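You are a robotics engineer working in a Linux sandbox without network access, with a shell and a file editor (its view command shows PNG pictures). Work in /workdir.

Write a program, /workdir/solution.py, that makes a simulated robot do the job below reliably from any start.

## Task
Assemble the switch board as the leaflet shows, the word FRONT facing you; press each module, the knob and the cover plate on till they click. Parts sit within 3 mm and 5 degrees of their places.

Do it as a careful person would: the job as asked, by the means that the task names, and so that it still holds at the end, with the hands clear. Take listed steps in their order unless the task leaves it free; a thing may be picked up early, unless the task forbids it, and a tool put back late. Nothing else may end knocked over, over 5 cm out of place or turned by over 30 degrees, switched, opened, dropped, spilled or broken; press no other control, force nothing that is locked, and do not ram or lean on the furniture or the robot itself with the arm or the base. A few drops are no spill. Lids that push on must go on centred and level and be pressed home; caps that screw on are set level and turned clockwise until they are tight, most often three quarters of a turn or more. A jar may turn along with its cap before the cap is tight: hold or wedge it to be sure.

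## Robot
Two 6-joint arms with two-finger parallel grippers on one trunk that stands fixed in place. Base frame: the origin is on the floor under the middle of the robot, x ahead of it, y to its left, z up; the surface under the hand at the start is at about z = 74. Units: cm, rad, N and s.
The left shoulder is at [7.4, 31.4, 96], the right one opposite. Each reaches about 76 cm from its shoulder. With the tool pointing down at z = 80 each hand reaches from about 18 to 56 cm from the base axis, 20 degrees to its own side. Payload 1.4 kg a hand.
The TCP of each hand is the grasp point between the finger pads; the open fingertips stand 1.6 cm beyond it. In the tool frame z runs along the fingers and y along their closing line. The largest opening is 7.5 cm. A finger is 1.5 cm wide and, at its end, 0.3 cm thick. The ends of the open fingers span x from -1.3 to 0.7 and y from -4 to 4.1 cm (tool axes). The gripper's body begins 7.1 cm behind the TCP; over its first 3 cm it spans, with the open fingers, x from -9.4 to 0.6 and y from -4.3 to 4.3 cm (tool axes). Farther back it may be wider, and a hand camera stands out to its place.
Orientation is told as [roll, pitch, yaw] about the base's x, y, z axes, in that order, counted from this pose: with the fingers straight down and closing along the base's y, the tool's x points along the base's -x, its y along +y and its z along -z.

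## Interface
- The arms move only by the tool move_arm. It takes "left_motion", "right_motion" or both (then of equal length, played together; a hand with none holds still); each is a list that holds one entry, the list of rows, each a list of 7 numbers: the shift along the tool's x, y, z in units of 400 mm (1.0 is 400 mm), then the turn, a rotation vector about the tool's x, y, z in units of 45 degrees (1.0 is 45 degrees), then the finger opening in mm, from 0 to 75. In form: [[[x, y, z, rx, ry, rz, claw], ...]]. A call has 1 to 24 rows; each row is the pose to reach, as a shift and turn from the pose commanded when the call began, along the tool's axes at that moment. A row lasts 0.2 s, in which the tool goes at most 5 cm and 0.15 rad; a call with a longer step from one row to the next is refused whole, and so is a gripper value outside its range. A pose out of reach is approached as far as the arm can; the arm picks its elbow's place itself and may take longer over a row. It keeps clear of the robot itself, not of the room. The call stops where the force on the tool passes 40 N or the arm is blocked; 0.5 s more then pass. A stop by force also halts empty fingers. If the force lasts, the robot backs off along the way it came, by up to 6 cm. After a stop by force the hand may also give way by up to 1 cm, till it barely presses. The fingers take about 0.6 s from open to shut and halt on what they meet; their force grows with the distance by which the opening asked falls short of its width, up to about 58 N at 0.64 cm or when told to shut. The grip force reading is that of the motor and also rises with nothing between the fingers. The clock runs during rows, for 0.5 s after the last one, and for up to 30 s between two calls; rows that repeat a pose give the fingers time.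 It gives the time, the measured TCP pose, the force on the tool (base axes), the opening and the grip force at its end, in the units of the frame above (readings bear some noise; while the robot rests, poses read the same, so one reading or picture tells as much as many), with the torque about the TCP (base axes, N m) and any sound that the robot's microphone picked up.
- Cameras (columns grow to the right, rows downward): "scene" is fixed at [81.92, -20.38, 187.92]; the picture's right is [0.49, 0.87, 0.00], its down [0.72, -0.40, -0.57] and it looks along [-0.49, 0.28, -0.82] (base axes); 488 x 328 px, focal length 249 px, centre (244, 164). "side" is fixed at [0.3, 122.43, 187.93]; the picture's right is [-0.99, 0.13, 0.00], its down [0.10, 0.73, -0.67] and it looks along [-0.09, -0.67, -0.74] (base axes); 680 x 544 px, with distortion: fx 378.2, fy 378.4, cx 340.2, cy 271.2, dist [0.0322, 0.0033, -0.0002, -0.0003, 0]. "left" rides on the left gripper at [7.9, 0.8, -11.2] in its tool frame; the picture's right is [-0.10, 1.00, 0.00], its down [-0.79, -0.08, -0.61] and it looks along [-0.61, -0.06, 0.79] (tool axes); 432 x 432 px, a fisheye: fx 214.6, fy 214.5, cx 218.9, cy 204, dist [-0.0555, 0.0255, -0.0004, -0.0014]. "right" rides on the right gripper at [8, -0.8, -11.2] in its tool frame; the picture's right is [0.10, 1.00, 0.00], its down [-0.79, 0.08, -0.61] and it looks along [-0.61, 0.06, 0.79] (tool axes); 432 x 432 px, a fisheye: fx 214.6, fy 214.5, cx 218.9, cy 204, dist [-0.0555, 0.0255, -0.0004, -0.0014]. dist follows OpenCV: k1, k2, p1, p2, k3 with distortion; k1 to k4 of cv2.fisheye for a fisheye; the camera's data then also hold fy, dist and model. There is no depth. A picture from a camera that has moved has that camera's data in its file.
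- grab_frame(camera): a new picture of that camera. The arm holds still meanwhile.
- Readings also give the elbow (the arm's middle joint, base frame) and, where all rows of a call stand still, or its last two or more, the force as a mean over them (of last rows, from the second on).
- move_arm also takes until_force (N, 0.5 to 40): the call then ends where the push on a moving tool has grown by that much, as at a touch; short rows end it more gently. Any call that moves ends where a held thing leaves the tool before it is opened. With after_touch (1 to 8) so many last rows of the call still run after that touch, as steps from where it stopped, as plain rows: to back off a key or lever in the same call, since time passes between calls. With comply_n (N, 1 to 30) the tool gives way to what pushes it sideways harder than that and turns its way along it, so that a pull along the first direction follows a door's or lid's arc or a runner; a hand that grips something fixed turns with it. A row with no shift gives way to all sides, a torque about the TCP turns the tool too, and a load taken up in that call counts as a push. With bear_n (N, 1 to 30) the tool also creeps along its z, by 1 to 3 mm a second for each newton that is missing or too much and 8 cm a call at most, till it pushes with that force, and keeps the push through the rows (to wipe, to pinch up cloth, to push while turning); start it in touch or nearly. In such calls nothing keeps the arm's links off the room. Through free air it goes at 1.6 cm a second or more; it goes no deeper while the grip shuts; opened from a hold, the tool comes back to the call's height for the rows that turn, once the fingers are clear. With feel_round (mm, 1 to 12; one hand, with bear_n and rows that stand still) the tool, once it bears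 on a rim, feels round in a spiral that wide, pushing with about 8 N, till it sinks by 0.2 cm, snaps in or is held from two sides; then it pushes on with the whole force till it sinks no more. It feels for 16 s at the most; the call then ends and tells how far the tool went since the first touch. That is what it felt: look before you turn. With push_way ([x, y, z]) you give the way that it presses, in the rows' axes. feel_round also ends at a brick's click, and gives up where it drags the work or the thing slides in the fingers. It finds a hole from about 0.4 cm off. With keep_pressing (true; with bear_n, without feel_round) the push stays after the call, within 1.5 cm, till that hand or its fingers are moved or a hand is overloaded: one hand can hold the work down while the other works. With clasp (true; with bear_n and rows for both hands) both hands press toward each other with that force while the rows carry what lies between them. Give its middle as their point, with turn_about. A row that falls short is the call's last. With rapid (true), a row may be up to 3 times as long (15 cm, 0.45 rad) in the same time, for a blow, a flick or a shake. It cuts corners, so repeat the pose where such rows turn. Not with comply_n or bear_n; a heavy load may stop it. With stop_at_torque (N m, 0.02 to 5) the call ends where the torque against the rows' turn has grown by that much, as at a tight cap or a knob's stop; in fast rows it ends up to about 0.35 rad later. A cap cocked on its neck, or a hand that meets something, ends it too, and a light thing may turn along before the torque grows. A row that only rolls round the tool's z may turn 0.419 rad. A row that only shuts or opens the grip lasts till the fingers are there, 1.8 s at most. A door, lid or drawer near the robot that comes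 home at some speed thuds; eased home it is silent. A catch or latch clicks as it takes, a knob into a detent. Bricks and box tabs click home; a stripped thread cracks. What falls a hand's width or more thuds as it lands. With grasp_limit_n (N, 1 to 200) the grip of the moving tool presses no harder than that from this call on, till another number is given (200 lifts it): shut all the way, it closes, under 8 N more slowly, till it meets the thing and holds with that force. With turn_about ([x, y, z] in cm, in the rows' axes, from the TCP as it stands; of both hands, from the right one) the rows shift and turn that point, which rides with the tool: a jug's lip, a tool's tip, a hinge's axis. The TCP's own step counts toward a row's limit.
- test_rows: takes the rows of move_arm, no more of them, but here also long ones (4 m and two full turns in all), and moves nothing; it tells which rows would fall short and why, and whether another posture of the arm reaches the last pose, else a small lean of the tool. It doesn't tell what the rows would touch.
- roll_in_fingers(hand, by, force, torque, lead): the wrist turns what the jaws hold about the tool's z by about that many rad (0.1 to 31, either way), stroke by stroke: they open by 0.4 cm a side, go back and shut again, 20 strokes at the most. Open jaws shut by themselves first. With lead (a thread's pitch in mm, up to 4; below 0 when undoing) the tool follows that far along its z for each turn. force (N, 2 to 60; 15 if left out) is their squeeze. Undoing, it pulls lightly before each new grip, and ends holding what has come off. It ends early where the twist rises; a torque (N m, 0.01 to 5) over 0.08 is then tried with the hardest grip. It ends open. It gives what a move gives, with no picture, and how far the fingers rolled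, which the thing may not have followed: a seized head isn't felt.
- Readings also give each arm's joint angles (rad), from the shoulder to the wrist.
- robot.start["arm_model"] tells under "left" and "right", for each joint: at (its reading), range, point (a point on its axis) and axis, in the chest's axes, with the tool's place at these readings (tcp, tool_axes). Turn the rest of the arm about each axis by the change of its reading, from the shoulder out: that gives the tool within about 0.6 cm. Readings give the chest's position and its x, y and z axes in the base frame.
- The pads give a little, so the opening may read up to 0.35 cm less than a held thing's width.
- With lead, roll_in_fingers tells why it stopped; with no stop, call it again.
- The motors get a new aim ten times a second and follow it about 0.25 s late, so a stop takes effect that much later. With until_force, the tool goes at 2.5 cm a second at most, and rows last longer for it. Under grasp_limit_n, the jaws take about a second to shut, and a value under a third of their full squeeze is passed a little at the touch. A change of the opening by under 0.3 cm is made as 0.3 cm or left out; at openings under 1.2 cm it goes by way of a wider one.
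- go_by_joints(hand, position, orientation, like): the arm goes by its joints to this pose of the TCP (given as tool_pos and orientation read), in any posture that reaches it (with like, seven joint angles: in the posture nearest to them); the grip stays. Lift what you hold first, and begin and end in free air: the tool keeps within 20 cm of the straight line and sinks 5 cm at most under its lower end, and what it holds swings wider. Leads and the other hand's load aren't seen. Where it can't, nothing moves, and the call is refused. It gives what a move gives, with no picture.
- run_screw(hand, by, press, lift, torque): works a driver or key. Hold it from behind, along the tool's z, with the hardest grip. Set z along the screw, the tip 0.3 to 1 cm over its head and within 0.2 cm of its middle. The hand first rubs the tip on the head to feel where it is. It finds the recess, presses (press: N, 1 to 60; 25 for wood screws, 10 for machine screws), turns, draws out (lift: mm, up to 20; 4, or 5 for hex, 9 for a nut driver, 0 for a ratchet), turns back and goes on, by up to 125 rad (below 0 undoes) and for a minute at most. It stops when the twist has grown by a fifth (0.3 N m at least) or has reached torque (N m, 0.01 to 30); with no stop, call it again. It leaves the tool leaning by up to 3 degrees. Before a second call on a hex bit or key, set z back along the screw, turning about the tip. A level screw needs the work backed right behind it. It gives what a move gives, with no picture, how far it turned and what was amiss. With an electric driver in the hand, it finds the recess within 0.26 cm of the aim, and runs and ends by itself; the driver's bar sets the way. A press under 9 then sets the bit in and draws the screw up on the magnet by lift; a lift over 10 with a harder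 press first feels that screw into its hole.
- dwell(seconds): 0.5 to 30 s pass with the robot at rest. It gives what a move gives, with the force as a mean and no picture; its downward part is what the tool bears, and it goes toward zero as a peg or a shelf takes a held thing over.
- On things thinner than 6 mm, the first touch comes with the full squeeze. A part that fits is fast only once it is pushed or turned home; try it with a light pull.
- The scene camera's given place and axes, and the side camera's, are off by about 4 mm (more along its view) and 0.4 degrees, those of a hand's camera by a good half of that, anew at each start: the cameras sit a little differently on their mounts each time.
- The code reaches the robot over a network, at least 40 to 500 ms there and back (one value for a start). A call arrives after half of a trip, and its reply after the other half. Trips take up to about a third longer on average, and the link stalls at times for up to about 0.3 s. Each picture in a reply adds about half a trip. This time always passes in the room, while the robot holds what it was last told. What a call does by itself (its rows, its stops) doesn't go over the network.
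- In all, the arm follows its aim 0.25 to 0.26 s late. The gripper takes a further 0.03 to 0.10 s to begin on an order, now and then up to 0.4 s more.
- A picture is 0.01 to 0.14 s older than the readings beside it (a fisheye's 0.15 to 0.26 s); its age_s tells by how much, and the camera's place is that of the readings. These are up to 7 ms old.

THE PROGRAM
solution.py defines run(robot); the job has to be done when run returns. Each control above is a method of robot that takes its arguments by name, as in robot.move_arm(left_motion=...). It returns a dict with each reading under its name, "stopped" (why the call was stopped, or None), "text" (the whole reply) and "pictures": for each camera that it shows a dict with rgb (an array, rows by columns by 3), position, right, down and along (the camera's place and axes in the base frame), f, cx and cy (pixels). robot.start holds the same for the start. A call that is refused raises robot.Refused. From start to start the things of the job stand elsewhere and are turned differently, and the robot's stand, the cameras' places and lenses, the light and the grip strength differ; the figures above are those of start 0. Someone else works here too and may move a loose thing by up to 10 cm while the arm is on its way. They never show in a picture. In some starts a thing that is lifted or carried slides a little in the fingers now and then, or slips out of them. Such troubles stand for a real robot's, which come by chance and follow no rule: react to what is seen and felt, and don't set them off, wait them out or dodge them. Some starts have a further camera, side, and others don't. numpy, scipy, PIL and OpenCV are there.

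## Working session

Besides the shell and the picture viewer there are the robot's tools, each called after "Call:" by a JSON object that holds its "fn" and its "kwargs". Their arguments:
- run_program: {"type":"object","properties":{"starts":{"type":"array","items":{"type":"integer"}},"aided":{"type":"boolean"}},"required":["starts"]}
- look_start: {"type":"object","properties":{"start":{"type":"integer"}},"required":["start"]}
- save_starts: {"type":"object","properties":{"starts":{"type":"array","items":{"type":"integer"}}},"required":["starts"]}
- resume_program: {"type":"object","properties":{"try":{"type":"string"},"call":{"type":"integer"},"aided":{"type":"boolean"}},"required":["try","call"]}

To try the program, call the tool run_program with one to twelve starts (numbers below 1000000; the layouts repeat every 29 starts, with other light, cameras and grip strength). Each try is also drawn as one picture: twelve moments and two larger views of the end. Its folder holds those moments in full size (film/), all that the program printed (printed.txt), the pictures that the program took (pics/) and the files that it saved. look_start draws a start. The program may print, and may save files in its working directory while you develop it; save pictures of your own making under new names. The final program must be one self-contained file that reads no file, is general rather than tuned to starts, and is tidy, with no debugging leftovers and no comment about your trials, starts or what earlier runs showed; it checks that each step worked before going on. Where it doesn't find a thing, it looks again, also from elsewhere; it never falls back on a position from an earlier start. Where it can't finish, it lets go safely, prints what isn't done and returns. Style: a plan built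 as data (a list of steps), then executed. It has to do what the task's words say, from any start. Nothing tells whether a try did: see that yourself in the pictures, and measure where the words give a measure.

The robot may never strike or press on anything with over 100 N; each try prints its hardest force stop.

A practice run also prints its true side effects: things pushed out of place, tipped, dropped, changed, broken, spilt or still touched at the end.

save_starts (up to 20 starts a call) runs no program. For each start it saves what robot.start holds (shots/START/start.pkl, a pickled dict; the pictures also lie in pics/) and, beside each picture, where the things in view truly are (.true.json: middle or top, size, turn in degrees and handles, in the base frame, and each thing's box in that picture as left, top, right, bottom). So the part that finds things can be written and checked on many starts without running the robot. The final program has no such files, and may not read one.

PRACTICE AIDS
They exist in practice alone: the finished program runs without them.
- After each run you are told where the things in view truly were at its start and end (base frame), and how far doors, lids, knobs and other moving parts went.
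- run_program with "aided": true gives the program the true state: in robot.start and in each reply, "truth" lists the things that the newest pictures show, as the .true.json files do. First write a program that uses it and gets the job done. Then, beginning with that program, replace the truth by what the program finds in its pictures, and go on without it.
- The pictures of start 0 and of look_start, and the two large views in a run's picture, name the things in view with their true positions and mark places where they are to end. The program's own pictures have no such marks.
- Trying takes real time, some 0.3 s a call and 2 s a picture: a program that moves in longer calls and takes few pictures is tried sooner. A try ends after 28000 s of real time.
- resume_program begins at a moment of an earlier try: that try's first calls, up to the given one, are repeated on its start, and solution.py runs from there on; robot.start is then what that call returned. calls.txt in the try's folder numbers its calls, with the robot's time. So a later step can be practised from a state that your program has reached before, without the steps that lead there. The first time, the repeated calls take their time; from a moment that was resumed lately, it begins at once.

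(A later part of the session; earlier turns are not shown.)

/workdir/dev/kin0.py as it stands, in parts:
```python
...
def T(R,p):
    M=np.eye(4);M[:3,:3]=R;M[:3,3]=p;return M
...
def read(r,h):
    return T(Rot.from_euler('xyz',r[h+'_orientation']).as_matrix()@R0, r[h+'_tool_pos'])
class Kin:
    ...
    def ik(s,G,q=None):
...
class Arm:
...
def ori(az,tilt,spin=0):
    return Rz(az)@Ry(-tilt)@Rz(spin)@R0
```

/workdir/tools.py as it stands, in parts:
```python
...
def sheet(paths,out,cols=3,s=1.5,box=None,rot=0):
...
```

View /workdir/v/a.png

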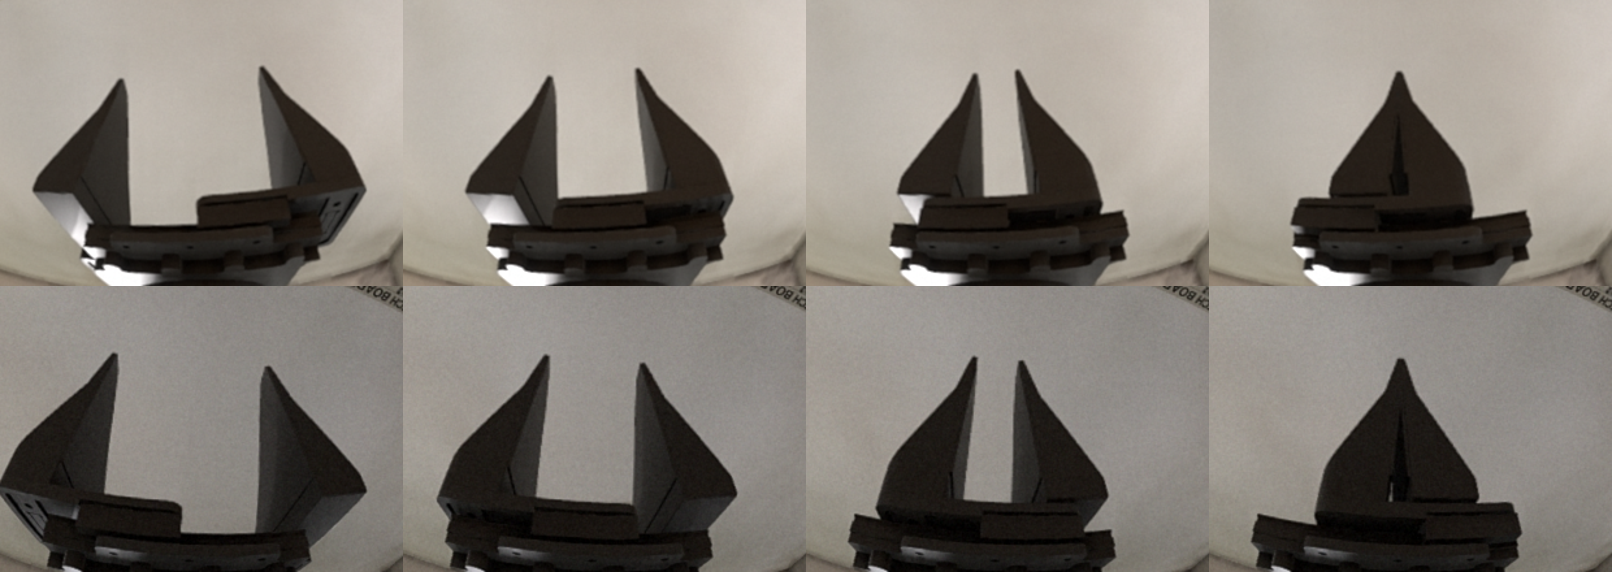

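```bash
cd /workdir; cat > dev/e4.py <<'E'
def run(robot):
    S=robot.start; A={h:Arm(robot,h) for h in('left','right')};K={h:Kin(S,h) for h in A}; PIC=[];SIDE=[]
    def go(h,G,gap=None):
        q,ok=K[h].ik(G)
        if not ok: return False
        r=A[h].go(G,step=2.5,ang=.1,hold=4,gap=gap)
        if 'reach' in r['text']: print([l for l in r['text'].split('\n') if 'reach' in l]); A[h].cmd=read(r,h)
        return True
    def snap(h): return robot.grab_frame(camera=h)['pictures'][h]
    go('right',T(ori(0,10),[35,-35,97]))
    f=np.array([47.8,5.2,78])
    for yaw,beta,z in [(-30,10,88),(-30,0,84),(-90,0,84),(-135,0,85),(-90,-25,88),(-120,-40,88),(-90,35,88),(-30,35,88),(20,0,85),(70,0,85),(60,-30,88),(60,30,88),(-30,15,96),(-30,10,88)]:
        Q=ori(yaw,beta); d=Q@np.array([-.4,0,.92]); cam=np.array([8,0,-11.2]); hz=z+(Q@cam)[2]
        for back in (0,3,6,9,12):
            c=f-back*np.array([.86,-.5,0])-d*(hz-78)/(-d[2])
            if go('left',T(Q,c-Q@cam)): PIC.append(('left',read(A['left'].last,'left'),snap('left'))); break
    go('left',T(ori(0,0),[32,12,90]))
    go('right',T(ori(80,75),[34,-8,105]))
    for yaw,g in((0,0),(-90,45),(-45,45)):
        go('left',T(ori(yaw,0),[32,12,90]),g); SIDE.append((read(A['left'].last,'left'),snap('right')))
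    pickle.dump((S,PIC,SIDE),open('log.pkl','wb'))
E
cat dev/kin0.py dev/e4.py > solution.py
```

```text
(no output)
```

Call:
{"fn": "run_program", "kwargs": {"starts": [17]}}

```text
start 17: the program ran to its end; ended at 71 s after 38 calls; force stops 0; side effects: none; picture: runs/007_start17/film.png
truly, at the start (base frame, cm): switch board frame middle [47.8, 5.2, 76.0], turned 175.0 degrees; white switch module middle [52.2, 32.8, 76.1], turned -87.0 degrees; white switch module middle [43.7, 38.3, 76.1], turned -87.0 degrees; black blank module middle [44.4, 26.3, 76.0], turned -87.0 degrees; white switch module middle [53.6, 49.5, 75.1], turned 84.0 degrees; fan regulator module middle [59.0, 36.6, 76.5], turned 145.0 degrees; green pilot light module middle [48.3, 21.4, 75.4], turned 107.0 degrees; red switch module middle [52.6, 26.8, 76.1], turned -87.0 degrees; three-pin outlet module middle [60.6, 29.7, 76.0], turned -87.0 degrees; white switch module middle [44.0, 32.3, 76.1], turned -87.0 degrees; black blank module middle [51.9, 38.7, 76.0], turned -87.0 degrees; round fan knob middle [57.9, 23.1, 75.2], turned -71.0 degrees; brown cover plate middle [51.9, -20.7, 76.6], turned -94.0 degrees; cover tray middle [51.9, -20.7, 75.1], turned -94.0 degrees; yellow t-shirt middle [40.4, 81.7, 76.8], its own corners (two of the hem, then the upper outer ends) [[38.1, 76.6, 74.1], [32.6, 86.8, 74.2], [32.2, 86.1, 74.2], [45.1, 79.3, 74.1]], the middle of its top edge [46.2, 86.5, 74.5], 19% lying open
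truly, at the end (base frame, cm): switch board frame middle [47.8, 5.2, 76.0], turned 175.0 degrees; white switch module middle [52.2, 32.8, 76.1], turned -87.0 degrees; white switch module middle [43.7, 38.3, 76.1], turned -87.0 degrees; black blank module middle [44.4, 26.3, 76.0], turned -87.0 degrees; white switch module middle [53.6, 49.5, 75.1], turned 84.0 degrees; fan regulator module middle [59.0, 36.6, 76.5], turned 145.0 degrees; green pilot light module middle [48.3, 21.4, 75.4], turned 107.0 degrees; red switch module middle [52.6, 26.8, 76.1], turned -87.0 degrees; three-pin outlet module middle [60.6, 29.7, 76.0], turned -87.0 degrees; white switch module middle [44.0, 32.3, 76.1], turned -87.0 degrees; black blank module middle [51.9, 38.7, 76.0], turned -87.0 degrees; round fan knob middle [57.9, 23.1, 75.2], turned -71.0 degrees; brown cover plate middle [51.9, -20.7, 76.6], turned -94.0 degrees; module tray middle [52.4, 29.8, 74.7], turned -87.0 degrees; cover tray middle [51.9, -20.7, 75.1], turned -94.0 degrees
```

```bash
cd /workdir; ls; ls dev src runs; cat src/a_geometry.py; cat dev/kin0.py; cat tools.py
```

```text
dev
pics
runs
shots
solution.py
src
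start0
tools.py
v
dev:
dims.py
e1.py
e2.py
e3.py
e4.py
fit0.py
kin0.py
load0.py
shape0.py

runs:
003_start2
004_start0
005_start0
005_start13
005_start3
006_start3
007_start17

src:
a_geometry.py
import math
from collections import namedtuple

import cv2
import numpy as np
from scipy.spatial.transform import Rotation

# ---------------------------------------------------------------- geometry (cm, degrees)

X, Y, Z = np.eye(3)
FINGERS_DOWN = np.diag([-1.0, 1.0, -1.0])


def turn(vector):
    """The rotation matrix of a rotation vector (rad)."""
    return cv2.Rodrigues(np.asarray(vector, float))[0]


def turn_vector(rotation):
    return Rotation.from_matrix(rotation).as_rotvec()


def about(axis, degrees):
    return turn(np.asarray(axis) * math.radians(degrees))


def pose(rotation=None, place=(0, 0, 0)):
    matrix = np.eye(4)
    if rotation is not None:
        matrix[:3, :3] = rotation
    matrix[:3, 3] = place
    return matrix


def inverse(matrix):
    return pose(matrix[:3, :3].T, -matrix[:3, :3].T @ matrix[:3, 3])


def apply(matrix, points):
    return np.asarray(points, float) @ matrix[:3, :3].T + matrix[:3, 3]


def shifted(matrix, shift):
    return pose(matrix[:3, :3], matrix[:3, 3] + shift)


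def turned(matrix, rotation, pivot):
    """A pose after a rotation about a point."""
    return pose(rotation @ matrix[:3, :3], pivot + rotation @ (matrix[:3, 3] - pivot))


def blend(a, b, share):
    rotation = turn(turn_vector(b[:3, :3] @ a[:3, :3].T) * share) @ a[:3, :3]
    return pose(rotation, a[:3, 3] + share * (b[:3, 3] - a[:3, 3]))


def apart(a, b):
    """Distance and angle between two poses."""
    angle = np.linalg.norm(turn_vector(a[:3, :3].T @ b[:3, :3]))
    return float(np.linalg.norm(a[:3, 3] - b[:3, 3])), math.degrees(angle)


def heading(vector):
    return math.degrees(math.atan2(vector[1], vector[0]))


def wrap(degrees, period=360):
    return (degrees + period / 2) % period - period / 2


def unit(vectors):
    return vectors / np.maximum(np.linalg.norm(vectors, axis=-1, keepdims=True), 1e-9)


def reach2d(a, b):
    return math.hypot(a[0] - b[0], a[1] - b[1])

import numpy as np, cv2, math, pickle, time
from scipy.spatial.transform import Rotation as Rot
np.set_printoptions(suppress=True, precision=3, linewidth=200)
R0=np.diag([-1.,1.,-1.])
def rv(v): return cv2.Rodrigues(np.asarray(v,float))[0]
def vr(R): return Rot.from_matrix(R).as_rotvec()
def Rz(d): return rv([0,0,math.radians(d)])
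def Ry(d): return rv([0,math.radians(d),0])
def Rx(d): return rv([math.radians(d),0,0])
def T(R,p):
    M=np.eye(4);M[:3,:3]=R;M[:3,3]=p;return M
def inv(M): return T(M[:3,:3].T,-M[:3,:3].T@M[:3,3])
def read(r,h):
    return T(Rot.from_euler('xyz',r[h+'_orientation']).as_matrix()@R0, r[h+'_tool_pos'])
class Kin:
    def __init__(s,start,h):
        m=start['arm_model'][h]; k=[0,1,3,4,5,6]; c=np.array(start['chest position'])
        s.q0=np.array(m['at'])[k]; s.rng=np.array(m['range'])[k]
        s.p=np.array(m['point'])[k]+c; s.a=np.array(m['axis'])[k]; s.a/=np.linalg.norm(s.a,axis=1)[:,None]
        U,_,V=np.linalg.svd(np.array(m['tool_axes']).T)
        s.M=T(U@V,np.array(m['tcp'])+c)
    def fk(s,q,jac=False):
        M=np.eye(4);P=[];A=[]
        for i in range(6):
            P.append(M[:3,:3]@s.p[i]+M[:3,3]);A.append(M[:3,:3]@s.a[i])
            R=rv(s.a[i]*(q[i]-s.q0[i])); M=M@T(R,s.p[i]-R@s.p[i])
        M=M@s.M
        if not jac: return M
        P=np.array(P);A=np.array(A)
        return M,np.vstack([np.cross(A,M[:3,3]-P).T,A.T]),P
    def ik(s,G,q=None):
        q=(s.q0 if q is None else q).copy(); W=np.array([1,1,1,20,20,20.])
        for it in range(60):
            M,J,_=s.fk(q,True)
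            e=np.r_[G[:3,3]-M[:3,3],vr(G[:3,:3]@M[:3,:3].T)]*W
            if np.linalg.norm(e)<0.01: return q,True
            J=J*W[:,None]
            d=np.linalg.solve(J.T@J+0.5*np.eye(6),J.T@e)
            d*=min(1,0.4/np.abs(d).max())
            q=np.clip(q+d,s.rng[:,0]+.02,s.rng[:,1]-.02)
        return q,False
class Arm:
    def __init__(s,robot,h):
        s.r=robot;s.h=h;s.last=robot.start;s.cmd=read(robot.start,h);s.gap=robot.start[h+'_finger_gap']*10
        s.gap=min(75,s.gap)
    def go(s,G,gap=None,step=3.5,ang=0.12,hold=0,**kw):
        if gap is not None: s.gap=gap
        D=inv(s.cmd)@G; w=vr(D[:3,:3]); n=max(1,math.ceil(np.linalg.norm(D[:3,3])/step),math.ceil(np.linalg.norm(w)/ang))
        A=s.cmd.copy()
        P=[A@T(rv(w*min(i,n)/n),D[:3,3]*min(i,n)/n) for i in range(1,n+1+hold)]
        for k in range(0,len(P),24):
            rows=[]
            for M in P[k:k+24]:
                E=inv(s.cmd)@M; rows.append([*map(float,E[:3,3]/40),*map(float,vr(E[:3,:3])/(math.pi/4)),float(s.gap)])
            s.last=s.r.move_arm(**{s.h+'_motion':[rows]},**kw); s.cmd=M
            if s.last['stopped']:
                print('STOP',s.last['stopped']); s.cmd=read(s.last,s.h); break
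        return s.last
def ori(az,tilt,spin=0):
    return Rz(az)@Ry(-tilt)@Rz(spin)@R0
import pickle, json, numpy as np, cv2
from PIL import Image
def up(path, box, s, out):
    im=Image.open(path).convert('RGB').crop(box); im=im.resize((im.width*s,im.height*s),Image.BICUBIC); im.save(out)
def sheet(paths,out,cols=3,s=1.5,box=None,rot=0):
    ims=[Image.open(p).convert('RGB') if isinstance(p,str) else Image.fromarray(p) for p in paths]
    if box: ims=[i.crop(box) for i in ims]
    ims=[i.rotate(rot).resize((int(i.width*s),int(i.height*s)),Image.BICUBIC) for i in ims]
    w=max(i.width for i in ims);h=max(i.height for i in ims)
    W=Image.new('RGB',(w*cols,h*((len(ims)+cols-1)//cols)))
    for k,i in enumerate(ims): W.paste(i,((k%cols)*w,(k//cols)*h))
    W.save(out)
```

```bash
cd /workdir; cat dev/shape0.py; cat dev/fit0.py; cat dev/load0.py; cat dev/e4.py
```

```text
WHITE, RED, GREEN, DARK, TEAL, WOOD, CREAM, HOLE, GROUND = range(9)
Solid = namedtuple("Solid", "low high paint round")


def box(width, length, bottom, top, paint, x=0.0, y=0.0):
    return Solid((x - width / 2, y - length / 2, bottom), (x + width / 2, y + length / 2, top), paint, False)


def disc(diameter, bottom, top, paint, x=0.0, y=0.0):
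    return box(diameter, diameter, bottom, top, paint, x, y)._replace(round=True)


class Shape:
    """A rigid thing made of boxes and upright cylinders, with points along its edges."""

    def __init__(self, solids, spacing=0.25, counts=None):
        self.solids = solids
        self.low = np.array([s.low for s in solids], float)
        self.high = np.array([s.high for s in solids], float)
        self.paint = np.array([s.paint for s in solids])
        self.round = np.array([s.round for s in solids])
        self.bounds = np.array([self.low.min(0), self.high.max(0)])
        self.middle = self.bounds.mean(0)
        self.radius = np.linalg.norm(self.bounds[1] - self.middle)
        points, tangents, owner = [], [], []
        self.counts=[]
        for index, (low, high) in enumerate(zip(self.low, self.high)):
            levels = (high[2],) if high[2] - low[2] < 0.05 else (low[2], high[2])
            if self.round[index]:
                radius = (high[0] - low[0]) / 2
                n=max(8, int(7 * radius / spacing)) if counts is None else counts[len(self.counts)]; self.counts.append(n)
                angles = np.linspace(0, 2 * math.pi, n, endpoint=False)
                ring = np.c_[np.cos(angles), np.sin(angles), 0 * angles]
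                for level in levels:
                    points += list(radius * ring + [*(low + high)[:2] / 2, level])
                    tangents += list(np.cross(Z, ring))
            else:
                for axis in range(len(levels) + 1):
                    count = max(1, int((high[axis] - low[axis]) / spacing)) if counts is None else counts[len(self.counts)]; self.counts.append(count)
                    margin = min(0.12, (high[axis] - low[axis]) / 3)
                    spans = [(low[0], high[0]), (low[1], high[1]), levels]
                    spans[axis] = np.linspace(low[axis] + margin, high[axis] - margin, count)
                    line = np.stack(np.meshgrid(*spans), -1).reshape(-1, 3)
                    points += list(line)
                    tangents += [np.eye(3)[axis]] * len(line)
            owner += [index] * (len(points) - len(owner))
        self.points, self.tangents, self.owner = np.array(points), np.array(tangents), np.array(owner)

    def cast(self, origin, rays):
        """Where rays first meet the shape: distance, solid and the axis of the face."""
        rays = np.where(np.abs(rays) < 1e-9, 1e-9, rays)
        a = (self.low - origin) / rays[:, None]
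        b = (self.high - origin) / rays[:, None]
        enter, leave = np.minimum(a, b), np.maximum(a, b)
        for index in np.flatnonzero(self.round):
            offset = (origin - (self.low[index] + self.high[index]) / 2)[:2]
            radius = (self.high[index, 0] - self.low[index, 0]) / 2
            square, along = (rays[:, :2] ** 2).sum(1), rays[:, :2] @ offset
            root = along ** 2 - square * (offset @ offset - radius ** 2)
            half = np.where(root > 0, np.sqrt(np.abs(root)), -1.0)
            enter[:, index, :2] = ((-along - half) / square)[:, None]
            leave[:, index, :2] = ((-along + half) / square)[:, None]
        near = enter.max(2)
        near = np.where((near < leave.min(2)) & (near > 0), near, np.inf)
        solid = near.argmin(1)
        rows = np.arange(len(rays))
        return near[rows, solid], solid, enter[rows, solid].argmax(1)

G=dict(hw=2.2,hl=4.5,bw=1.8,bl=3.8,bh=2.3,top=3.3,rw=1.6,rl=3.2,dw=4.4,dl=4.5,dbw=4.0,dbl=3.8,pitch=2.25,sw=1.9,sl=3.95,row=3.88,dsw=4.15,
       screw=6.05,dot=1.4,doty=1.4,ey=1.05,ed=.75,py=-.75,px=.95,pd=.6,shaft=.55,kd=2.7,kh=1.7,kg=1.7,ww=13.7,wl=4.7,wrow=3.88,cw=18.8,cl=17.)
def make(kind,g,counts=None):
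    g=type('g',(),g)
    if kind in('white','red','green','black'):
        p={'white':WHITE,'red':RED,'green':GREEN,'black':DARK}[kind]
        s=[box(g.bw,g.bl,0,g.bh,DARK),box(g.hw,g.hl,g.bh,g.top,p)]
    elif kind in('outlet','regulator'):
        s=[box(g.dbw,g.dbl,0,g.bh,DARK),box(g.dw,g.dl,g.bh,g.top,WHITE)]
        if kind=='outlet': s+=[disc(g.ed,g.top,g.top+.01,DARK,0,g.ey)]+[disc(g.pd,g.top,g.top+.01,DARK,x,g.py) for x in(-g.px,g.px)]
        else: s+=[disc(g.shaft,g.top,4.3,DARK)]
    elif kind=='knob': s=[disc(g.kd,0,g.kh,DARK),disc(g.kg,g.kh,g.kh+.01,WHITE)]
    elif kind=='frame':
        s=[box(17,15.2,0,4,CREAM)]+[box(g.sw if w==1 else g.dsw,g.sl,4,4.01,HOLE,x*g.pitch,y*g.row) for x,y,w in
           [(-2.5,1,1),(-1.5,1,1),(-.5,1,1),(.5,1,1),(2,1,2),(-2.5,-1,1),(-1.5,-1,1),(0,-1,2),(1.5,-1,1),(2.5,-1,1)]]
    elif kind=='cover':
        e=(g.cw-g.ww)/2; o=g.wrow+g.wl/2
        s=[box(e,g.cl,0,.8,WOOD,x*(g.ww+e)/2) for x in(-1,1)]+[box(g.ww,g.cl/2-o,0,.8,WOOD,0,y*(g.cl/2+o)/2) for y in(-1,1)]+[box(g.ww,2*g.wrow-g.wl,0,.8,WOOD)]
    return Shape(s,.4 if kind in('frame','cover') else .25,counts)
class View:
    def __init__(s,pic):
        s.rgb=pic['rgb']; s.f=np.array([pic['f'],pic['fy']]); s.c=np.array([pic['cx'],pic['cy']]); s.k=pic['dist']
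        U,_,V=np.linalg.svd(np.array([pic['right'],pic['down'],pic['along']]).T)
        s.read=pose(U@V,pic['position']); s.camera=s.read.copy()
        s.image=cv2.GaussianBlur(s.rgb.astype(np.float32),(0,0),.6)
        yy,xx=np.mgrid[:432,:432]
        s.free=((np.hypot(xx-s.c[0],yy-s.c[1])<205)&(yy<166)&(yy>2)).astype(np.float32)
        L=np.log(s.image+8); r=L[...,0]-L[...,1]; b=L[...,2]-L[...,1]; i=L.mean(2)
        M=[(0,0,5.2,.08,.08,.35),(1.2,0,4,.35,.15,.6),(-.8,-.55,4.6,.3,.2,.6),(0,.06,3.9,.1,.1,.55),(-.45,.1,4.2,.17,.08,.6),(.38,-.4,4.3,.12,.17,.5),(.03,-.15,5.1,.07,.09,.5),(.05,-.2,4.2,.08,.1,.6)]
        P=np.stack([np.exp(-.5*(((r-m[0])/m[3])**2+((b-m[1])/m[4])**2+((i-m[2])/m[5])**2))/(m[3]*m[4]*m[5])+1e-3 for m in M],-1)
        P/=P.max(2,keepdims=True); s.odds=np.dstack([P,np.maximum(P[...,TEAL],P[...,WOOD])]).astype(np.float32)
    def project(s,P):
        r=np.hypot(P[...,0],P[...,1])+1e-9; t=np.arctan2(r,P[...,2]); t2=t*t
        return P[...,:2]*(t*(1+t2*(s.k[0]+t2*(s.k[1]+t2*(s.k[2]+t2*s.k[3]))))/r)[...,None]*s.f+s.c
    def rays(s,uv):
        d=(uv-s.c)/s.f; td=np.linalg.norm(d,axis=-1)+1e-9; t=td.copy()
        for _ in range(5): t2=t*t; t=td/(1+t2*(s.k[0]+t2*(s.k[1]+t2*(s.k[2]+t2*s.k[3]))))
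        return np.concatenate([d*(np.sin(t)/td)[...,None],np.cos(t)[...,None]],-1)
def sample(img,uv): return cv2.remap(img,uv[...,0].astype(np.float32),uv[...,1].astype(np.float32),cv2.INTER_LINEAR)
class Thing:
    def __init__(s,kind,M,shape=None): s.kind=kind;s.pose=M;s.shape=shape or make(kind,G); s.ref=M.copy()
def cast(things,C,rays):
    n=len(rays); d=np.full(n,np.inf); who=np.full(n,-1); paint=np.full(n,GROUND); face=np.full(n,-1); sol=np.full(n,-1)
    for k,t in enumerate(things):
        M=inverse(t.pose)@C; R=rays@M[:3,:3].T; o=t.shape.middle-M[:3,3]
        idx=np.flatnonzero((o@o-(R@o)**2<t.shape.radius**2))
        if not len(idx): continue
        a,so,fa=t.shape.cast(M[:3,3],R[idx]); m=a<d[idx]; j=idx[m]
        d[j]=a[m];who[j]=k;paint[j]=t.shape.paint[so[m]];face[j]=fa[m];sol[j]=so[m]
    return d,who,paint,face,sol
def edges(v,things,k):
    t=things[k]; M=inverse(v.camera)@t.pose; P=apply(M,t.shape.points); uv=v.project(P)
    idx=np.flatnonzero(sample(v.free,uv[None])[0]>.99)
    if len(idx)==0: return None
    P=P[idx];uv=uv[idx]; tg=unit(v.project(P+.01*t.shape.tangents[idx]@M[:3,:3].T)-uv); n=np.c_[tg[:,1],-tg[:,0]]
    N=len(idx); R=np.vstack([unit(P),v.rays(uv-n*1.3),v.rays(uv+n*1.3)])
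    d,who,paint,face,sol=[a.reshape(3,N) for a in cast(things,v.camera,R)]
    ok=(d[0]>np.linalg.norm(P,axis=1)-.06)&((paint[1]!=paint[2])|(face[1]!=face[2]))&((who[1]==k)|(who[2]==k))
    ok&=(paint[1]!=paint[2])|(np.isin(paint[1],(DARK,CREAM,WHITE,RED,GREEN))&((face[1]==2)|(face[2]==2))&(sol[1]==sol[2]))
    return idx[ok],uv[ok],n[ok],paint[1][ok],paint[2][ok]
def search(v,uv,n,pa,pb,L):
    ts=np.arange(-L-2,L+2.01,.5); Q=uv[:,None]+n[:,None]*ts[None,:,None]; tg=np.c_[-n[:,1],n[:,0]][:,None]
    I=sum(sample(v.image,Q+tg*a) for a in(-1.2,0,1.2))/3
    g=np.linalg.norm(I[:,6:-2]-I[:,2:-6],axis=2)
    Qi=np.clip(np.rint(Q).astype(int),0,431)
    A=v.odds[Qi[:,:-8,1],Qi[:,:-8,0],pa[:,None]];B=v.odds[Qi[:,8:,1],Qi[:,8:,0],pb[:,None]]
    t=ts[4:-4]; peak=np.zeros(g.shape,bool); peak[:,1:-1]=(g[:,1:-1]>=g[:,:-2])&(g[:,1:-1]>g[:,2:])
    sc=peak*g/(g+15)*(.15+A)*(.15+B)*np.exp(-.5*(t/L)**2)
    j=np.clip(sc.argmax(1),1,len(t)-2); r=np.arange(len(uv))
    a,b,c=g[r,j-1],g[r,j],g[r,j+1]
    return t[j]+.5*np.clip(.5*(a-c)/np.minimum(a-2*b+c,-1e-6),-1,1),sc[r,j]
def step6(M,x,piv): return shifted(turned(M,turn(x[3:]),piv),x[:3])
def fit(v,things,Ls=(12,12,8,6,4,3,2.5,2.5),sig=(.06,.06,.03,.003,.003,.006),csig=(1,1,1,.08,.08,.08)):
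    for L in Ls:
        obs=[]
        for k,t in enumerate(things):
            e=edges(v,things,k)
            if e is None or len(e[0])<3: continue
            off,w=search(v,*e[1:],L); obs.append((k,e[0],e[1]+e[2]*off[:,None],e[2],w))
        for it in range(3):
            n=6+6*len(things); H=np.zeros((n,n)); b=np.zeros(n)
            def prior(o,M,ref,sg):
                x=np.r_[M[:3,3]-ref[:3,3],turn_vector(M[:3,:3]@ref[:3,:3].T)]; W=1/np.array(sg)**2
                H[o:o+6,o:o+6]+=np.diag(W); b[o:o+6]-=W*x
            prior(0,v.camera,v.read,csig)
            for k,t in enumerate(things): prior(6+6*k,t.pose,t.ref,sig)
            Ci=inverse(v.camera); res=[]
            for k,idx,q,nn,w in obs:
                t=things[k]; Pw=apply(t.pose,t.shape.points[idx]); Pc=apply(Ci,Pw); uv=v.project(Pc)
                g=np.stack([((v.project(Pc+1e-3*a)-uv)*nn).sum(1)*1e3 for a in np.eye(3)],1)@Ci[:3,:3]
                r=((q-uv)*nn).sum(1); s_=max(.6,L/4); W=w/(1+(r/s_)**2)**2/s_**2*.5
                J=np.c_[-g,-np.cross(Pw-v.camera[:3,3],g),g,np.cross(Pw-t.pose[:3,3],g)]; ii=np.r_[0:6,6+6*k:12+6*k]
                H[np.ix_(ii,ii)]+=J.T@(J*W[:,None]); b[ii]+=J.T@(W*r); res.append(r)
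            x=np.linalg.solve(H,b); v.camera=step6(v.camera,x[:6],v.camera[:3,3])
            for k,t in enumerate(things): t.pose=step6(t.pose,x[6+6*k:12+6*k],t.pose[:3,3])
    return obs,(np.concatenate(res) if res else np.zeros(1))
def draw(v,things,s=3,h=240):
    im=cv2.resize(v.rgb[:h],None,fx=s,fy=s,interpolation=cv2.INTER_CUBIC)
    for k in range(len(things)):
        e=edges(v,things,k)
        if e is None: continue
        for p in e[1]: cv2.circle(im,tuple(np.rint((p+.5)*s-.5).astype(int)),1,(255,0,255),-1)
    return im
NAMES={'switch board frame':'frame','white switch module':'white','black blank module':'black','fan regulator module':'regulator','green pilot light module':'green','red switch module':'red','three-pin outlet module':'outlet','round fan knob':'knob','brown cover plate':'cover'}
def from_truth(tr,sign=1):
    out=[]
    for t in tr:
        if t['name'] in NAMES:
            R=about(Z,t['yaw'])@about(Y,sign*t['tilt']); th=Thing(NAMES[t['name']],pose(R,np.array(t['centre'])-R[:,2]*t['size'][2]/2)); th.t=t; out.append(th)
    return out
import pickle,sys,time
for f in ('src/a_geometry.py','dev/shape0.py','dev/fit0.py'): exec(open(f).read())
from tools import sheet
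np.set_printoptions(suppress=True,precision=2,linewidth=200)
def run(robot):
    S=robot.start; A={h:Arm(robot,h) for h in('left','right')};K={h:Kin(S,h) for h in A}; PIC=[];SIDE=[]
    def go(h,G,gap=None):
        q,ok=K[h].ik(G)
        if not ok: return False
        r=A[h].go(G,step=2.5,ang=.1,hold=4,gap=gap)
        if 'reach' in r['text']: print([l for l in r['text'].split('\n') if 'reach' in l]); A[h].cmd=read(r,h)
        return True
    def snap(h): return robot.grab_frame(camera=h)['pictures'][h]
    go('right',T(ori(0,10),[35,-35,97]))
    f=np.array([47.8,5.2,78])
    for yaw,beta,z in [(-30,10,88),(-30,0,84),(-90,0,84),(-135,0,85),(-90,-25,88),(-120,-40,88),(-90,35,88),(-30,35,88),(20,0,85),(70,0,85),(60,-30,88),(60,30,88),(-30,15,96),(-30,10,88)]:
        Q=ori(yaw,beta); d=Q@np.array([-.4,0,.92]); cam=np.array([8,0,-11.2]); hz=z+(Q@cam)[2]
        for back in (0,3,6,9,12):
            c=f-back*np.array([.86,-.5,0])-d*(hz-78)/(-d[2])
            if go('left',T(Q,c-Q@cam)): PIC.append(('left',read(A['left'].last,'left'),snap('left'))); break
    go('left',T(ori(0,0),[32,12,90]))
    go('right',T(ori(80,75),[34,-8,105]))
    for yaw,g in((0,0),(-90,45),(-45,45)):
        go('left',T(ori(yaw,0),[32,12,90]),g); SIDE.append((read(A['left'].last,'left'),snap('right')))
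    pickle.dump((S,PIC,SIDE),open('log.pkl','wb'))
```

```bash
cd /workdir; cat > /tmp/a.py <<'E'
exec(open('dev/load0.py').read())
S,PIC,SIDE=pickle.load(open('runs/007_start17/log.pkl','rb'))
sheet([p[2]['rgb'] for p in PIC],'v/a.png',cols=5,s=0.85)
sheet([p[1]['rgb'] for p in SIDE],'v/b.png',cols=3,s=1.4)
E
python /tmp/a.py
```

```text
(no output)
```

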